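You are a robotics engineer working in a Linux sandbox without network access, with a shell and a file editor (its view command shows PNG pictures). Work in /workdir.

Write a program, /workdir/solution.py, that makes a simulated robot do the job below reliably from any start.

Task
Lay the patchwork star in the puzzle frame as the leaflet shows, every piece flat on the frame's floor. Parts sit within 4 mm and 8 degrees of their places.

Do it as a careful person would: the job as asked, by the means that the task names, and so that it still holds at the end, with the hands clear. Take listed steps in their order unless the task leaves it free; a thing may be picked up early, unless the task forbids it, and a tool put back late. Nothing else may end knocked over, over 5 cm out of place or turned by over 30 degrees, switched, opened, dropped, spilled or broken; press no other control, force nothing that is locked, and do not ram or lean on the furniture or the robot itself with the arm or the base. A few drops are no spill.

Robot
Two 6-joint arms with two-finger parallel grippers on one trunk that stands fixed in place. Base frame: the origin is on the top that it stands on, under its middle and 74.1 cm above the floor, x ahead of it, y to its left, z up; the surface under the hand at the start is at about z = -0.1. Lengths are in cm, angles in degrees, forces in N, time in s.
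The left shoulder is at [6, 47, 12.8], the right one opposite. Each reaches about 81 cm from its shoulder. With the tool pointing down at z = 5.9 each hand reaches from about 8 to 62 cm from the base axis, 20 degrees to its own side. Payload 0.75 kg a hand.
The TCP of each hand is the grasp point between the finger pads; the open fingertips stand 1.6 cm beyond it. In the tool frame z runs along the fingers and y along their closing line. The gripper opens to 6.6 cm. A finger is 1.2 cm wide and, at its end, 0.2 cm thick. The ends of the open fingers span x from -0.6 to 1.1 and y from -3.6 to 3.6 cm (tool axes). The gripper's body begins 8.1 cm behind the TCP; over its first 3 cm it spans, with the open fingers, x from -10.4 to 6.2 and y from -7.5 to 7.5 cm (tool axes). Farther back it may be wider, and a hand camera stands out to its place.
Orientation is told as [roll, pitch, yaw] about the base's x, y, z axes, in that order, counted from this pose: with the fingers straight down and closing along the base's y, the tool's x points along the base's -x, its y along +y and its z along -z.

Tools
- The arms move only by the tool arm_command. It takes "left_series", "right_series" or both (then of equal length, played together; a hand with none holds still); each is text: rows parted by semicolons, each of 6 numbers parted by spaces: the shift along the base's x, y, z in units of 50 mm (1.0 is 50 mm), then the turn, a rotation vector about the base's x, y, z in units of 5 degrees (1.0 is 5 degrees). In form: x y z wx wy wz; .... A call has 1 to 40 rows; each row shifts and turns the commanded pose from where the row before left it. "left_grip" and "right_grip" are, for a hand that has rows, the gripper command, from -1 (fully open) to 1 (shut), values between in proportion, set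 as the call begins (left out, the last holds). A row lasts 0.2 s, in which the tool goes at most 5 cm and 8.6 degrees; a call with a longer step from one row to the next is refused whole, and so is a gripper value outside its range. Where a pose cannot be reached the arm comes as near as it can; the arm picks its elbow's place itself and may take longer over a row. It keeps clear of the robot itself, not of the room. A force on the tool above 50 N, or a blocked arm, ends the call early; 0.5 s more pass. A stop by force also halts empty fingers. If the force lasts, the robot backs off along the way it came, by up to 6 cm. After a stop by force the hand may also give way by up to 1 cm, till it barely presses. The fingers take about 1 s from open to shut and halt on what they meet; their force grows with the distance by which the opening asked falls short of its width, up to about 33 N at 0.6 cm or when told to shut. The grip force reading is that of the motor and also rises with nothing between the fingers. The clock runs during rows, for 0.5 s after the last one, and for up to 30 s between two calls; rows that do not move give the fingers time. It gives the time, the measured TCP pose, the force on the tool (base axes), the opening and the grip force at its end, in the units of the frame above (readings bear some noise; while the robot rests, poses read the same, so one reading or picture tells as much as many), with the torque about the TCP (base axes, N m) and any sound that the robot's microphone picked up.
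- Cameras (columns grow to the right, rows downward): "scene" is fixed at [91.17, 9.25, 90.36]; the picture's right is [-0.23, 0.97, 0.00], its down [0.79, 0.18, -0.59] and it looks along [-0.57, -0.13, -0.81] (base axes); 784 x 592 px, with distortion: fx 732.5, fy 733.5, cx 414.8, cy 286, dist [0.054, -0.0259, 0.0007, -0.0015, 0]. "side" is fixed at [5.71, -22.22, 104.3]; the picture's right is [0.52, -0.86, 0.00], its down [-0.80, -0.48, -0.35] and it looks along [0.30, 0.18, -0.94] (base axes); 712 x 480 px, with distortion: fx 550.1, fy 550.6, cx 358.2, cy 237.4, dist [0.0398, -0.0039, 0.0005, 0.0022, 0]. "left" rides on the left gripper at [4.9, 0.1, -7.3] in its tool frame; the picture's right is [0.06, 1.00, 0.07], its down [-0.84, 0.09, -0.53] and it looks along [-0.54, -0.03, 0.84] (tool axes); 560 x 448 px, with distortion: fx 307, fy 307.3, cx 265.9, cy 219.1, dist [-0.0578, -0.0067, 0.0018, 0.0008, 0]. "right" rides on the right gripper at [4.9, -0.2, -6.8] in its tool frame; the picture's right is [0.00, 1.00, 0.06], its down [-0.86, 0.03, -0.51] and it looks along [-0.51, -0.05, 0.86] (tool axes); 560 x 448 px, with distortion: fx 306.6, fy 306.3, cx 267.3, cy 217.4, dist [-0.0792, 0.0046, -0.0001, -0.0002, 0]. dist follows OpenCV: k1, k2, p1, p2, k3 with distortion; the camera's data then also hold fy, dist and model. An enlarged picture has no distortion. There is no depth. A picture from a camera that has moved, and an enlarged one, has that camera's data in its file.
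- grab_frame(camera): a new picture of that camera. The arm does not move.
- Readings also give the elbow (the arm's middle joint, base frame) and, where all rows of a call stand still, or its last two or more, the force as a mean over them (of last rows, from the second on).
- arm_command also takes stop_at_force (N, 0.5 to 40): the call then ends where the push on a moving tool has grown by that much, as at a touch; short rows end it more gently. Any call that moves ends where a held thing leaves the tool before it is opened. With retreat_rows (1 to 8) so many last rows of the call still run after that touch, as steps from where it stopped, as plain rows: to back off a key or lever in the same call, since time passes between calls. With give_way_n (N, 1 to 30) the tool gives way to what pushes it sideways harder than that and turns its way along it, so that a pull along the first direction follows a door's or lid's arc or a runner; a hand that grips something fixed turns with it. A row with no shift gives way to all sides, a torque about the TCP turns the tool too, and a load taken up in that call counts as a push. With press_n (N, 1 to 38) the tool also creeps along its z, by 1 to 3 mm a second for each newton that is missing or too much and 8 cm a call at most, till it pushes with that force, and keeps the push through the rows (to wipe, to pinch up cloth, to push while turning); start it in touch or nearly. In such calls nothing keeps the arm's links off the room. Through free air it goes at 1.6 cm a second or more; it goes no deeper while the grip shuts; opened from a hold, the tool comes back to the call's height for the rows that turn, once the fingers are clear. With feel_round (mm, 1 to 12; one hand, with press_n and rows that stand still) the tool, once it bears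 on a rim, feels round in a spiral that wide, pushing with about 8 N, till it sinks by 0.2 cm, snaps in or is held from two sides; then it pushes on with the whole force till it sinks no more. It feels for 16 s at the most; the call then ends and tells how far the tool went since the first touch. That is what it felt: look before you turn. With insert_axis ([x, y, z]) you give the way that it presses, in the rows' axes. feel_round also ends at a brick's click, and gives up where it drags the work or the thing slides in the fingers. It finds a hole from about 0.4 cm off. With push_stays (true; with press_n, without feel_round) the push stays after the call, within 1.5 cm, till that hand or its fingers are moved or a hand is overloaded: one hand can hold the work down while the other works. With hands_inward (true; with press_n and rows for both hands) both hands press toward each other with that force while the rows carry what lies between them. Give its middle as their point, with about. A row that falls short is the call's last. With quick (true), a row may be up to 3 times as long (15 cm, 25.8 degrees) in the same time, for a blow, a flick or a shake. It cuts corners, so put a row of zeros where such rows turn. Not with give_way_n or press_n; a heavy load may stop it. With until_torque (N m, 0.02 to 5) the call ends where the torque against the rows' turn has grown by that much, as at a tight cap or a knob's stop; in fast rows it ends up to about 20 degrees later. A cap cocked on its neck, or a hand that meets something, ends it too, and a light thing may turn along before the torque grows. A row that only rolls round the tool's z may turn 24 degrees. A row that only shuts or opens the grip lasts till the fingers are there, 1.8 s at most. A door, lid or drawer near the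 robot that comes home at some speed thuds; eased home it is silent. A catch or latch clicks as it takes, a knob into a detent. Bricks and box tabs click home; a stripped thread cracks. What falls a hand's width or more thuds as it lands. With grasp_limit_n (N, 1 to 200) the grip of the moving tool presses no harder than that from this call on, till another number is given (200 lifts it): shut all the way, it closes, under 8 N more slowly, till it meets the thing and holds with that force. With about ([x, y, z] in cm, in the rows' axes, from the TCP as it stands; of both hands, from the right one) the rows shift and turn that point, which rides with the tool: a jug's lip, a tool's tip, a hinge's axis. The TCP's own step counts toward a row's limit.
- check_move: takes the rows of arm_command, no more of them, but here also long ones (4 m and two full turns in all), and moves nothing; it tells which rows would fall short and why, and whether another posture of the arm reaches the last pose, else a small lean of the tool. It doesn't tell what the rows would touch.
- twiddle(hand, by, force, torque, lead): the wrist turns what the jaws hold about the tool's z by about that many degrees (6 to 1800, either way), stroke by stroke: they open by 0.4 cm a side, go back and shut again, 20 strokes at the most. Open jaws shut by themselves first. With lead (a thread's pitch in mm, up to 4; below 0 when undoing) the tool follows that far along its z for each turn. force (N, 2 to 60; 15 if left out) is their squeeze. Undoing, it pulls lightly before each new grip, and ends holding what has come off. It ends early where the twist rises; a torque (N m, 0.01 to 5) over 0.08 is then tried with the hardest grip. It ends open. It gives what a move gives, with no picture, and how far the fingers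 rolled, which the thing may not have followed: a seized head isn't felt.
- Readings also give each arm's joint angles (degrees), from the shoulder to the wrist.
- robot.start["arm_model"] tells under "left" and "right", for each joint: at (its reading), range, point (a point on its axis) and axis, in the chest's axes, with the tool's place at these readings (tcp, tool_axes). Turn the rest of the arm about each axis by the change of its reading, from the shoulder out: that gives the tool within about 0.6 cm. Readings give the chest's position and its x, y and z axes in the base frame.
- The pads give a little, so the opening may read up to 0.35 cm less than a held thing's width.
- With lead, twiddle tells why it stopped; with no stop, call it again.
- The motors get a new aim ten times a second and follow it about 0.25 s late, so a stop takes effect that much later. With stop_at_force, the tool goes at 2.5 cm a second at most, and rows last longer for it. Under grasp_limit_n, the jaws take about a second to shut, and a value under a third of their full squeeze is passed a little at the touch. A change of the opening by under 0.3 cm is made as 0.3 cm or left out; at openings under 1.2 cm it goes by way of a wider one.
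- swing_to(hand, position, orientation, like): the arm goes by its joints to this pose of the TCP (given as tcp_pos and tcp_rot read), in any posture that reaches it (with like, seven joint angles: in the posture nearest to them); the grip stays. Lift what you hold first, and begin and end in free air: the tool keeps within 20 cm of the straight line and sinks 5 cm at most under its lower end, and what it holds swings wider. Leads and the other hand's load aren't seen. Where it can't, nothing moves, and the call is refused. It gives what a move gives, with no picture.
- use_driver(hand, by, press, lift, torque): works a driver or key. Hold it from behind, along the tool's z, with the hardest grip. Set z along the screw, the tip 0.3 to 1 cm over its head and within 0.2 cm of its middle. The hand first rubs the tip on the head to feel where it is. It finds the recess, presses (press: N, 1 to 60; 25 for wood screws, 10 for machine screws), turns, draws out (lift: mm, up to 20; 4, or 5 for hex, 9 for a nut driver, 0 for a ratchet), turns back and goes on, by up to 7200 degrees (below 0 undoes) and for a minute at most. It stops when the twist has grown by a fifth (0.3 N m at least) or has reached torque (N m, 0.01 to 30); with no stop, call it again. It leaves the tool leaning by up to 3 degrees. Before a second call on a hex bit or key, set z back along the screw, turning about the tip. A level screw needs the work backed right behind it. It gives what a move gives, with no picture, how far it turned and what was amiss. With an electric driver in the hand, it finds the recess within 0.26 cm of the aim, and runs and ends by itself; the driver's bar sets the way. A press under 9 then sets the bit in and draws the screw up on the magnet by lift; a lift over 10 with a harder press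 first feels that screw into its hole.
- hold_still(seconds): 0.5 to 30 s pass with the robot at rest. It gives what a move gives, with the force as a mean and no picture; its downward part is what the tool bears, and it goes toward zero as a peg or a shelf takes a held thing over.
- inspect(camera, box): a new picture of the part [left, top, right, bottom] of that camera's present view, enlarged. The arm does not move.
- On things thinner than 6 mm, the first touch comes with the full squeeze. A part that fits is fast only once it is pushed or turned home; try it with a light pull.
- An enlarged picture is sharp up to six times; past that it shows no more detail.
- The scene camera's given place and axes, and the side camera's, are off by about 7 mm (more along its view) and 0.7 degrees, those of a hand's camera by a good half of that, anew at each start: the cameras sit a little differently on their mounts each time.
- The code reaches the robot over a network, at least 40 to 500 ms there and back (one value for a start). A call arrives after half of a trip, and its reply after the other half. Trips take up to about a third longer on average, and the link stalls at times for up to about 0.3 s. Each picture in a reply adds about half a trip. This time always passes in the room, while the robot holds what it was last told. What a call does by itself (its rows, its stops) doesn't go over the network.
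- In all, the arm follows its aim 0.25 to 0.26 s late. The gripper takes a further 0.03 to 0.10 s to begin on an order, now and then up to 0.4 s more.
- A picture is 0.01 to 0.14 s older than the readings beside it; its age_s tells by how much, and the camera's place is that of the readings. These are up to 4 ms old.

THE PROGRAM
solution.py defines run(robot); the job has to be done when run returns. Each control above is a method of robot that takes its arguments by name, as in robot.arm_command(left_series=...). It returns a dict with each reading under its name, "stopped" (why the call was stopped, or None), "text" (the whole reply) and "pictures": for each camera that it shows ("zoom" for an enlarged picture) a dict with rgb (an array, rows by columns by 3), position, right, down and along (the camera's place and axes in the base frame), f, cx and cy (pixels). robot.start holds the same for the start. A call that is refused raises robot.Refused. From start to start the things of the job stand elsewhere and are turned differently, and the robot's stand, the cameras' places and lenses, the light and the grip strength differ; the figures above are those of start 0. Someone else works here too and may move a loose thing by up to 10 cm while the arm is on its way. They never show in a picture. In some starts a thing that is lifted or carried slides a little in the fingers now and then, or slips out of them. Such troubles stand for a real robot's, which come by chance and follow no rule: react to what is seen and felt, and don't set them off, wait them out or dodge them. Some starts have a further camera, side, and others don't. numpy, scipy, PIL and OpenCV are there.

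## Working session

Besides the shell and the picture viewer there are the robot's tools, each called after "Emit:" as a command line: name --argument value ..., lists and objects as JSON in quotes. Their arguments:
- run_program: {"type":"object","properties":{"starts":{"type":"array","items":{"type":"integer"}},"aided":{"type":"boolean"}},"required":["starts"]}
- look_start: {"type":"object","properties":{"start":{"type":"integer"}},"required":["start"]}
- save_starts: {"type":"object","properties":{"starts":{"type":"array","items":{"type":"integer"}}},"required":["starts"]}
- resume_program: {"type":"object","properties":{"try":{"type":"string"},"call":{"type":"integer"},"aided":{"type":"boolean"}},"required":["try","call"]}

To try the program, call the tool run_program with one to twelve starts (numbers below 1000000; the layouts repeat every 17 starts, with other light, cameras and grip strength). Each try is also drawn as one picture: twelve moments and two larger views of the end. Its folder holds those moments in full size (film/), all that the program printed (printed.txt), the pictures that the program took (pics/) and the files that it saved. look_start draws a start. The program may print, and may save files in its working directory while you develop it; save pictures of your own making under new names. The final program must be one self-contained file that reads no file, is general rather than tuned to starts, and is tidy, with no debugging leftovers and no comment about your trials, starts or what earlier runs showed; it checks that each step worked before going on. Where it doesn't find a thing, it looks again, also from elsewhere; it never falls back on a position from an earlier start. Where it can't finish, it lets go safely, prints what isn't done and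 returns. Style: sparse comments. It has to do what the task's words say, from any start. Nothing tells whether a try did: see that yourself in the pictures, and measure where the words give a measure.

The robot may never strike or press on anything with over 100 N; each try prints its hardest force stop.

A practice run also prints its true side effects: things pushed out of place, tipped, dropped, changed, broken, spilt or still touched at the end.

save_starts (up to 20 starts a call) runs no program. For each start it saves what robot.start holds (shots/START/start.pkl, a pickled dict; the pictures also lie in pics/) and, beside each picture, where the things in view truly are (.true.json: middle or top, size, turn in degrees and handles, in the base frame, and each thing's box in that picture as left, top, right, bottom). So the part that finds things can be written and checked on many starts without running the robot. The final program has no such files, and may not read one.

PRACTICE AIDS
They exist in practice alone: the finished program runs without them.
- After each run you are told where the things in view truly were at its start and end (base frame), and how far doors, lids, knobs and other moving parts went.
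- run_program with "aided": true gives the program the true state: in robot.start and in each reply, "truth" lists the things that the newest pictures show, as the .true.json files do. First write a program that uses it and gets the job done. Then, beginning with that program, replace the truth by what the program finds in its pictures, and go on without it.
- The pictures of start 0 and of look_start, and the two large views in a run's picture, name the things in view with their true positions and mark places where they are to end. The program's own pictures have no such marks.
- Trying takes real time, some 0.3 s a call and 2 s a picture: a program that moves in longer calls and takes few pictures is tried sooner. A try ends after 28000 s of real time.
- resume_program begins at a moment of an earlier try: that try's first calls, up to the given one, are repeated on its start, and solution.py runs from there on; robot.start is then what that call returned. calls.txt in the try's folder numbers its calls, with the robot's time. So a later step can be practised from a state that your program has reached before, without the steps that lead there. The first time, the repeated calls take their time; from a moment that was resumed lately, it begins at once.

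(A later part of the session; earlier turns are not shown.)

View /workdir/tmp/m_scene0.png

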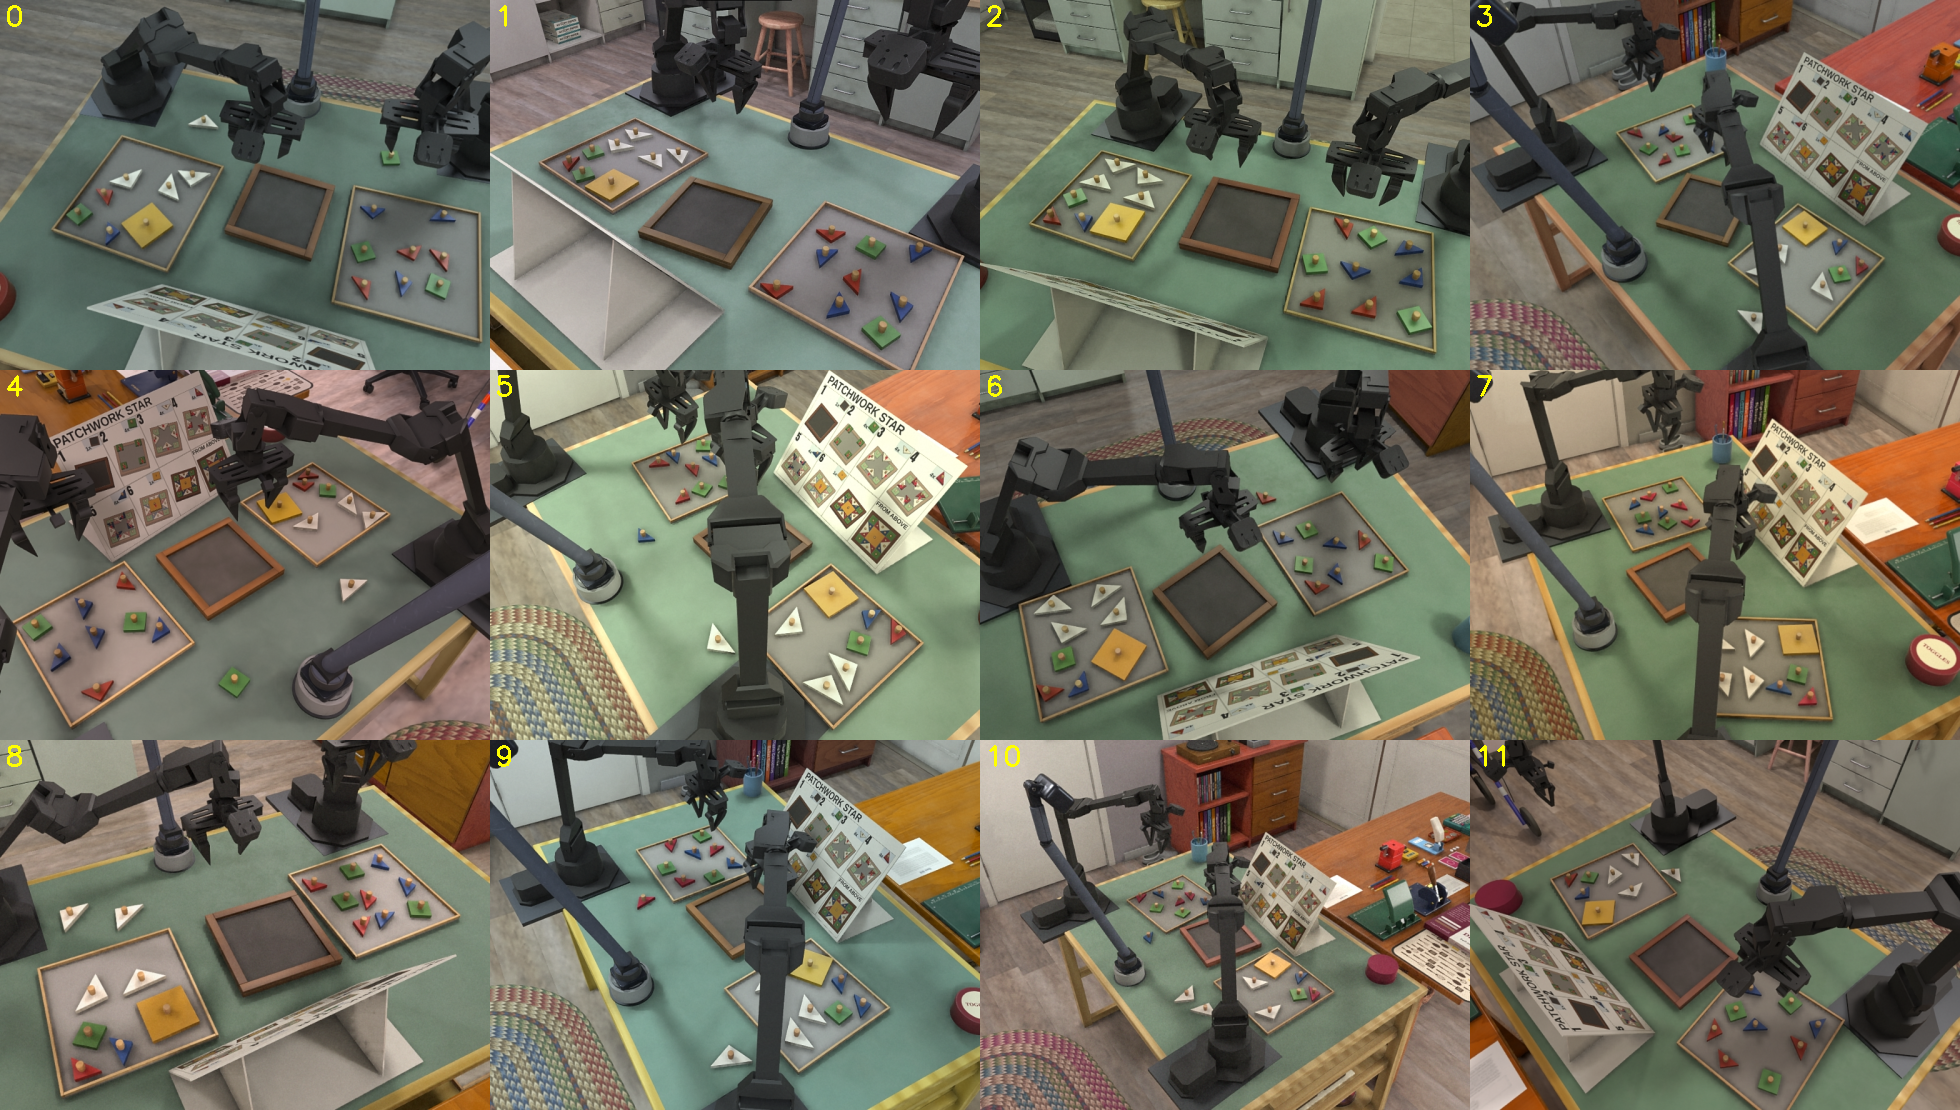

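View /workdir/tmp/m_scene1.png

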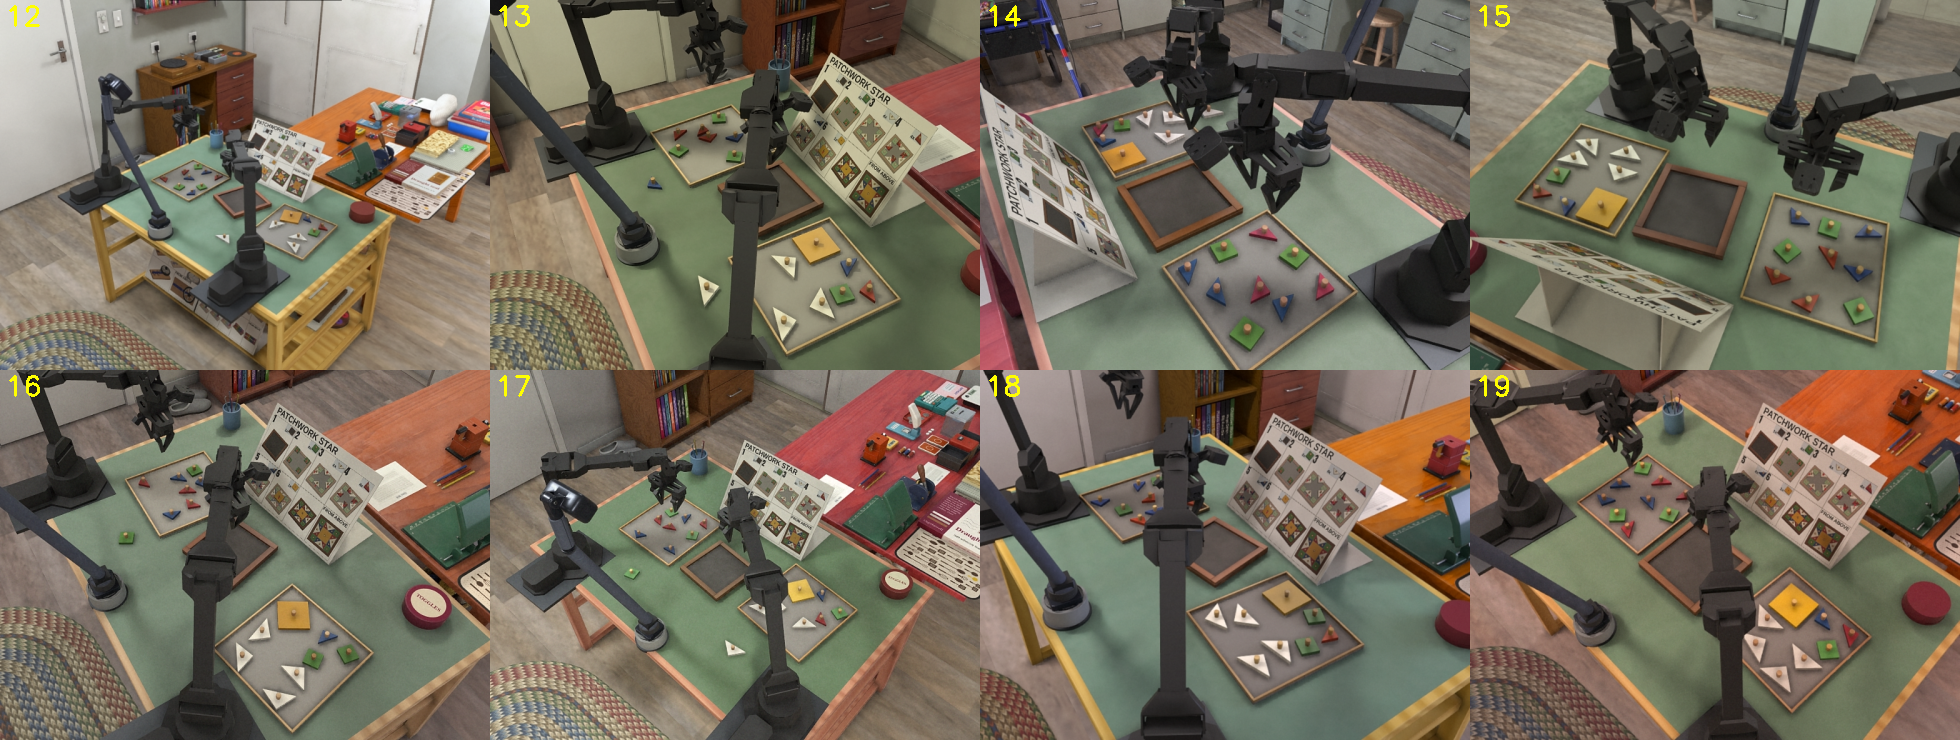

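```bash
cd /workdir; cat > solution.py <<'E'
import numpy as np, pickle
def run(robot):
    s=robot.start
    print(s['truth'] if 'truth' in s else None)
    print([a for a in dir(robot) if not a.startswith('_')])
    p=np.array(s['right_tcp_pos'])
    pl=np.array(s['left_tcp_pos'])
    goal=np.array([38,-8,24.]); gl=np.array([30,35,25.])
    n=14
    d=(goal-p)/5/n; dl=(gl-pl)/5/n
    r=robot.arm_command(right_series=';'.join([f'{d[0]} {d[1]} {d[2]} 0 {-60/5/n} 0']*n),left_series=';'.join([f'{dl[0]} {dl[1]} {dl[2]} 0 0 0']*n))
    print(r['text'], list(r['pictures']))
    r=robot.grab_frame(camera='right')
    print(r['text'], list(r['pictures']))
    r=robot.inspect(camera='right',box=[100,0,460,288])
    print(r['text'], {k:(v if k!='rgb' else v.shape) for k,v in r['pictures']['zoom'].items()})
    r=robot.grab_frame(camera='scene')
E
```

```text
(no output)
```

Emit:
run_program --starts '[0]' --aided true

```text
start 0: the program ran to its end; ended at 5 s after 4 calls; force stops 0; side effects: none; picture: runs/003_start0/film.png
truly, at the start (base frame, cm): puzzle frame middle [35.3, 1.4, 1.0], turned -97.0 degrees; large square middle [45.9, -27.1, 1.7], turned 55.0 degrees; red triangle middle [40.6, 36.1, 1.7], turned -97.0 degrees; red triangle middle [39.1, 30.1, 1.7], turned 160.0 degrees; red triangle middle [50.4, 20.6, 1.7], turned -95.0 degrees; red triangle middle [41.1, -40.2, 1.7], turned -83.0 degrees; blue triangle middle [30.4, 21.7, 1.7], turned 140.0 degrees; blue triangle middle [30.3, 37.2, 1.7], turned -35.0 degrees; blue triangle middle [47.7, 28.2, 1.7], turned -120.0 degrees; blue triangle middle [49.8, -35.1, 1.7], turned -115.0 degrees; large triangle middle [29.6, -21.4, 1.7], turned 141.0 degrees; large triangle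 middle [14.2, -23.8, 1.2], turned -40.0 degrees; large triangle middle [34.6, -24.4, 1.7], turned 76.0 degrees; large triangle middle [34.2, -37.1, 1.7], turned 175.0 degrees; small square middle [14.3, 24.9, 1.2], turned 13.0 degrees; small square middle [42.1, 20.6, 1.7], turned -152.0 degrees
truly, at the end (base frame, cm): puzzle frame middle [35.3, 1.4, 1.0], turned -97.0 degrees; large square middle [45.9, -27.1, 1.7], turned 55.0 degrees; red triangle middle [40.6, 36.1, 1.7], turned -97.0 degrees; red triangle middle [39.1, 30.1, 1.7], turned 160.0 degrees; red triangle middle [50.4, 20.6, 1.7], turned -95.0 degrees; red triangle middle [41.1, -40.2, 1.7], turned -83.0 degrees; blue triangle middle [30.4, 21.7, 1.7], turned 140.0 degrees; blue triangle middle [30.3, 37.2, 1.7], turned -35.0 degrees; blue triangle middle [47.7, 28.2, 1.7], turned -120.0 degrees; blue triangle middle [49.8, -35.1, 1.7], turned -115.0 degrees; large triangle middle [29.6, -21.4, 1.7], turned 141.0 degrees; large triangle middle [14.2, -23.8, 1.2], turned -40.0 degrees; large triangle middle [34.6, -24.4, 1.7], turned 76.0 degrees; large triangle middle [34.2, -37.1, 1.7], turned 175.0 degrees; small square middle [14.3, 24.9, 1.2], turned 13.0 degrees; small square middle [42.1, 20.6, 1.7], turned -152.0 degrees
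3.0, 'tilt': 0, 'foot_top_z': [0.4, 3.0]}, {'name': 'blue triangle', 'centre': [30.4, 21.7, 1.7], 'size': [4.1, 4.1, 2.6], 'yaw': 140.0, 'tilt': 0, 'foot_top_z': [0.4, 3.0]}, {'name': 'blue triangle', 'centre': [30.3, 37.2, 1.7], 'size': [4.1, 4.1, 2.6], 'yaw': -35.0, 'tilt': 0, 'foot_top_z': [0.4, 3.0]}, {'name': 'blue triangle', 'centre': [47.7, 28.2, 1.7], 'size': [4.1, 4.1, 2.6], 'yaw': -120.0, 'tilt': 0, 'foot_top_z': [0.4, 3.0]}, {'name': 'blue triangle', 'centre': [49.8, -35.1, 1.7], 'size': [4.1, 4.1, 2.6], 'yaw': -115.0, 'tilt': 0, 'foot_top_z': [0.4, 3.0]}, {'name': 'large triangle', 'centre': [29.6, -21.4, 1.7], 'size': [5.8, 5.8, 2.6], 'yaw': 141.0, 'tilt': 0, 'foot_top_z': [0.4, 3.0]}, {'name': 'large triangle', 'centre': [14.2, -23.8, 1.2], 'size': [5.8, 5.8, 2.6], 'yaw': -40.0, 'tilt': 0, 'foot_top_z': [-0.1, 2.5]}, {'name': 'large triangle', 'centre': [34.6, -24.4, 1.7], 'size': [5.8, 5.8, 2.6], 'yaw': 76.0, 'tilt': 0, 'foot_top_z': [0.4, 3.0]}, {'name': 'large triangle', 'centre': [34.2, -37.1, 1.7], 'size': [5.8, 5.8, 2.6], 'yaw': 175.0, 'tilt': 0, 'foot_top_z': [0.4, 3.0]}, {'name': 'small square', 'centre': [14.3, 24.9, 1.2], 'size': [4.1, 4.1, 2.6], 'yaw': 13.0, 'tilt': 0, 'foot_top_z': [-0.1, 2.5]}, {'name': 'small square', 'centre': [42.1, 20.6, 1.7], 'size': [4.1, 4.1, 2.6], 'yaw': -152.0, 'tilt': 0, 'foot_top_z': [0.4, 3.0]}]
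['Refused', 'start']
t: 3.5
left_tcp_pos: [29.89, 34.73, 25.27]
left_tcp_rot: [0.4, 1.1, -0.2]
left_wrist_force: [2.2, -1.8, 2.1]
left_ft_torque: [0.02, 0.03, 0.03]
left_opening: 6.59
left_grasp_force: 0.0
left_joint angles: [27.1, -16.2, 0.0, 102.5, 0.1, 94.9, 26.9]
left_elbow: [3.58, 48.19, 43.29]
right_tcp_pos: [38.17, -7.95, 23.52]
right_tcp_rot: [-4.2, -58.6, 3.6]
right_wrist_force: [1.7, 3.0, 0.5]
right_ft_torque: [-0.05, 0.03, -0.03]
right_opening: 6.59
right_grasp_force: 0.1
right_joint angles: [69.0, 13.8, 0.0, 88.9, -61.1, 66.7, 88.5]
right_elbow: [10.6, -34.91, 40.5]
left joints allow a turn about the tool's z of: [200.0, -140.0]
right joints allow a turn about the tool's z of: [80.0, -260.0]
chest position: [0.02, 0.01, 12.8]
chest axes: [[1.0, 0.0, 0.0], [0.0, 1.0, 0.0], [0.0, 0.0, 1.0]] []
taken ['right']
1.44 times; it has an f, cx and cy of its own {'position': array([29.82, -8.2 , 22.8 ]), 'right': array([ 0.0444,  0.9966, -0.0699]), 'down': array([0.0095, 0.0695, 0.9976]), 'along': array([ 0.999 , -0.0449, -0.0063]), 'f': 441.1, 'cx': 258.6, 'cy': 339.7, 'age_s': 0.025, 'rgb': (445, 560, 3)}
```

View /workdir/tmp/m_side0.png

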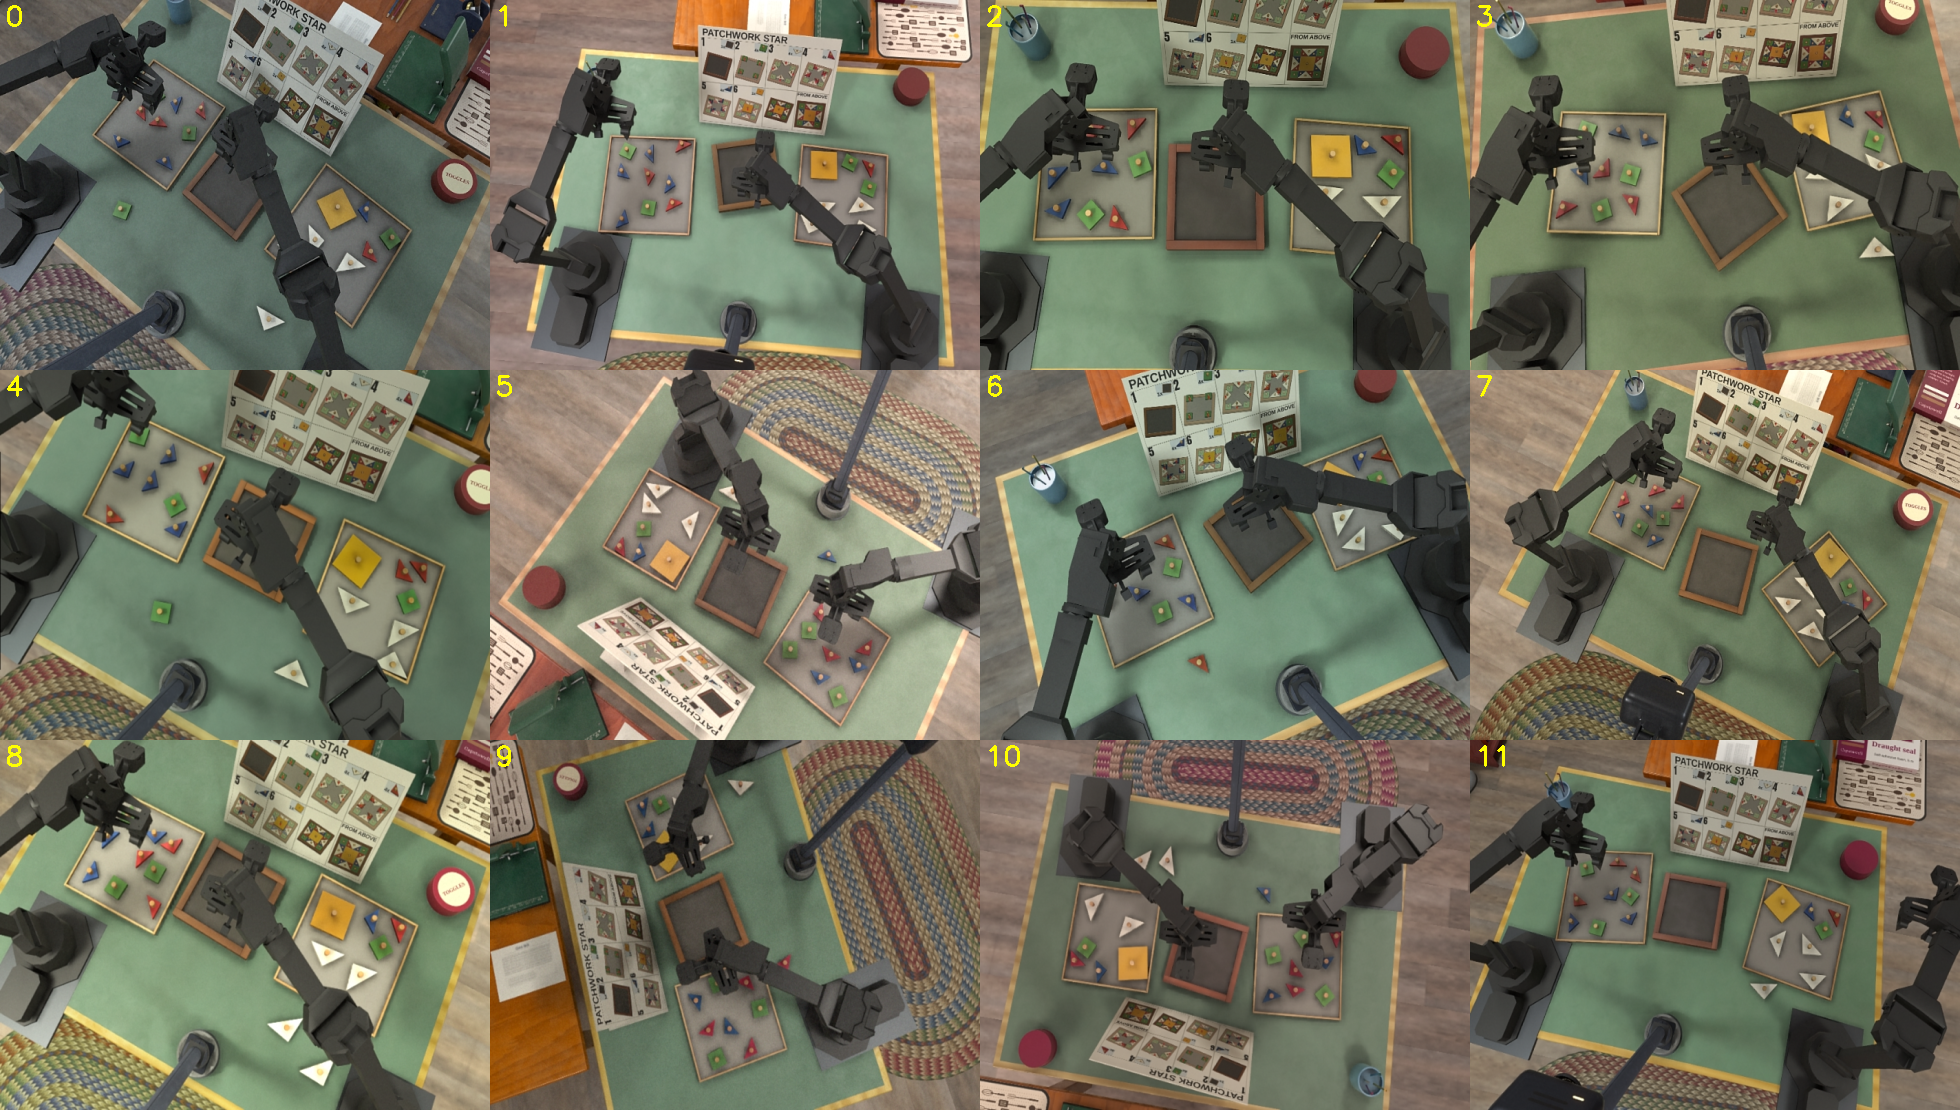

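```bash
cd /workdir; ls -R runs/003_start0; cat runs/003_start0/calls.txt
```

```text
runs/003_start0:
calls.txt
film
film.png
pics
printed.txt
solution.py

runs/003_start0/film:
00_0s.png
01_0s.png
02_0s.png
03_5s.png
04_5s.png
05_5s.png
06_5s.png
07_5s.png
08_5s.png
09_5s.png
10_5s.png
11_5s.png

runs/003_start0/pics:
000_left.json
000_left.png
000_right.json
000_right.png
000_scene.json
000_scene.png
000_side.json
000_side.png
002_right.json
002_right.png
003_zoom.json
003_zoom.png
004_scene.json
004_scene.png
1 3.5 s arm_command
2 3.8 s grab_frame
3 4.2 s inspect
4 4.6 s grab_frame
```

View /workdir/runs/003_start0/film.png

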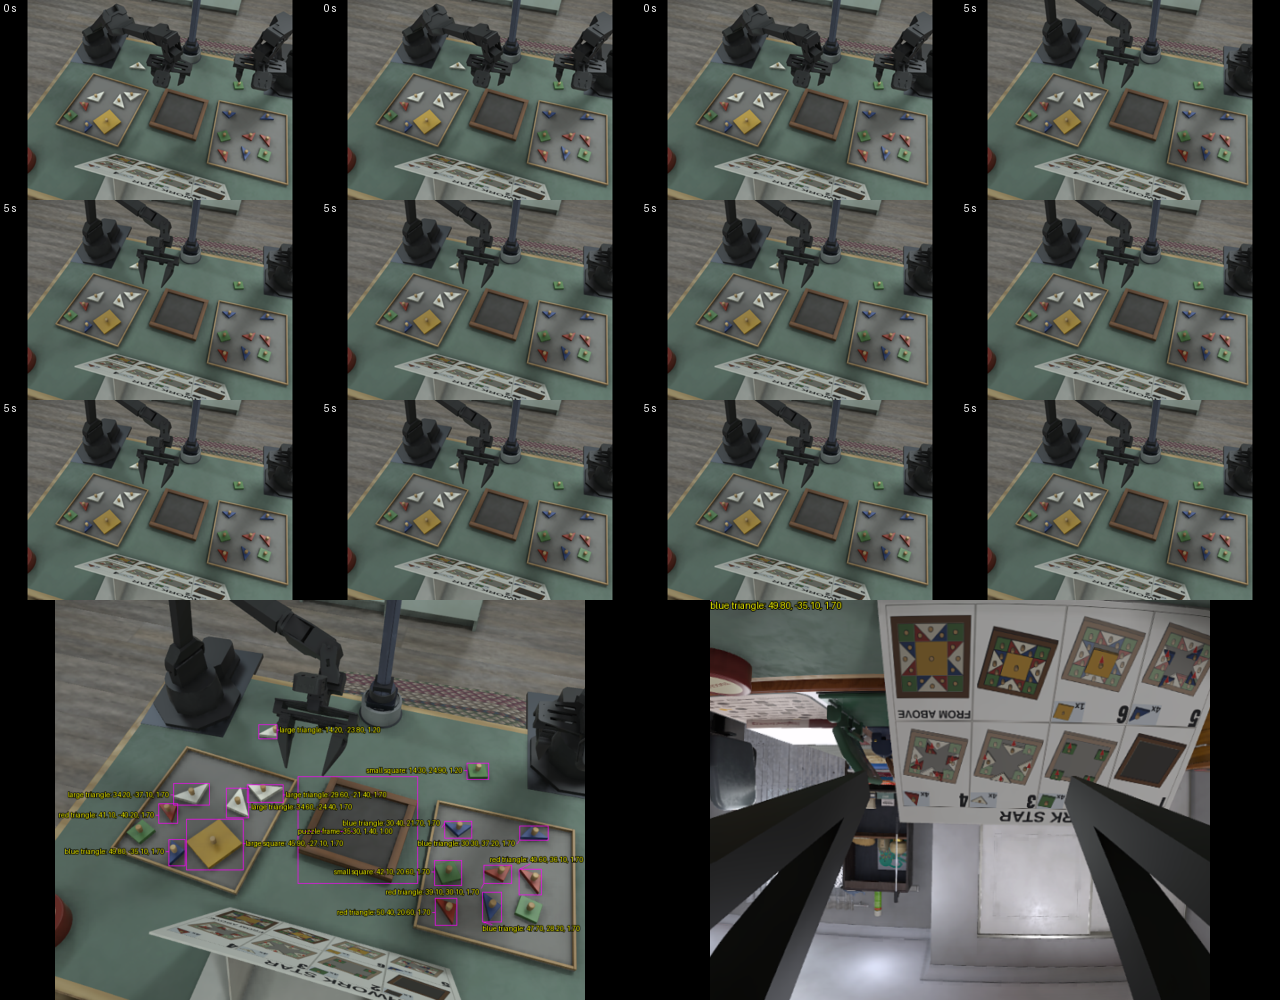

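```bash
cd /workdir; cat > solution.py <<'E'
import numpy as np, pickle
def run(robot):
    s=robot.start
    fr=[t for t in s['truth'] if t['name']=='puzzle frame'][0]
    p=np.array(s['right_tcp_pos'])
    pl=np.array(s['left_tcp_pos'])
    goal=np.array([36,fr['centre'][1]-4,26.]); gl=np.array([30,45,25.])
    n=14
    d=(goal-p)/5/n; dl=(gl-pl)/5/n
    r=robot.arm_command(right_series=';'.join([f'{d[0]} {d[1]} {d[2]} 0 {-50/5/n} 0']*n),left_series=';'.join([f'{dl[0]} {dl[1]} {dl[2]} 0 0 0']*n))
    a=robot.grab_frame(camera='right')
    r=robot.inspect(camera='right',box=[150,20,430,244])
    pickle.dump([a,r],open('leaf.pkl','wb'))
E
```

```text
(no output)
```

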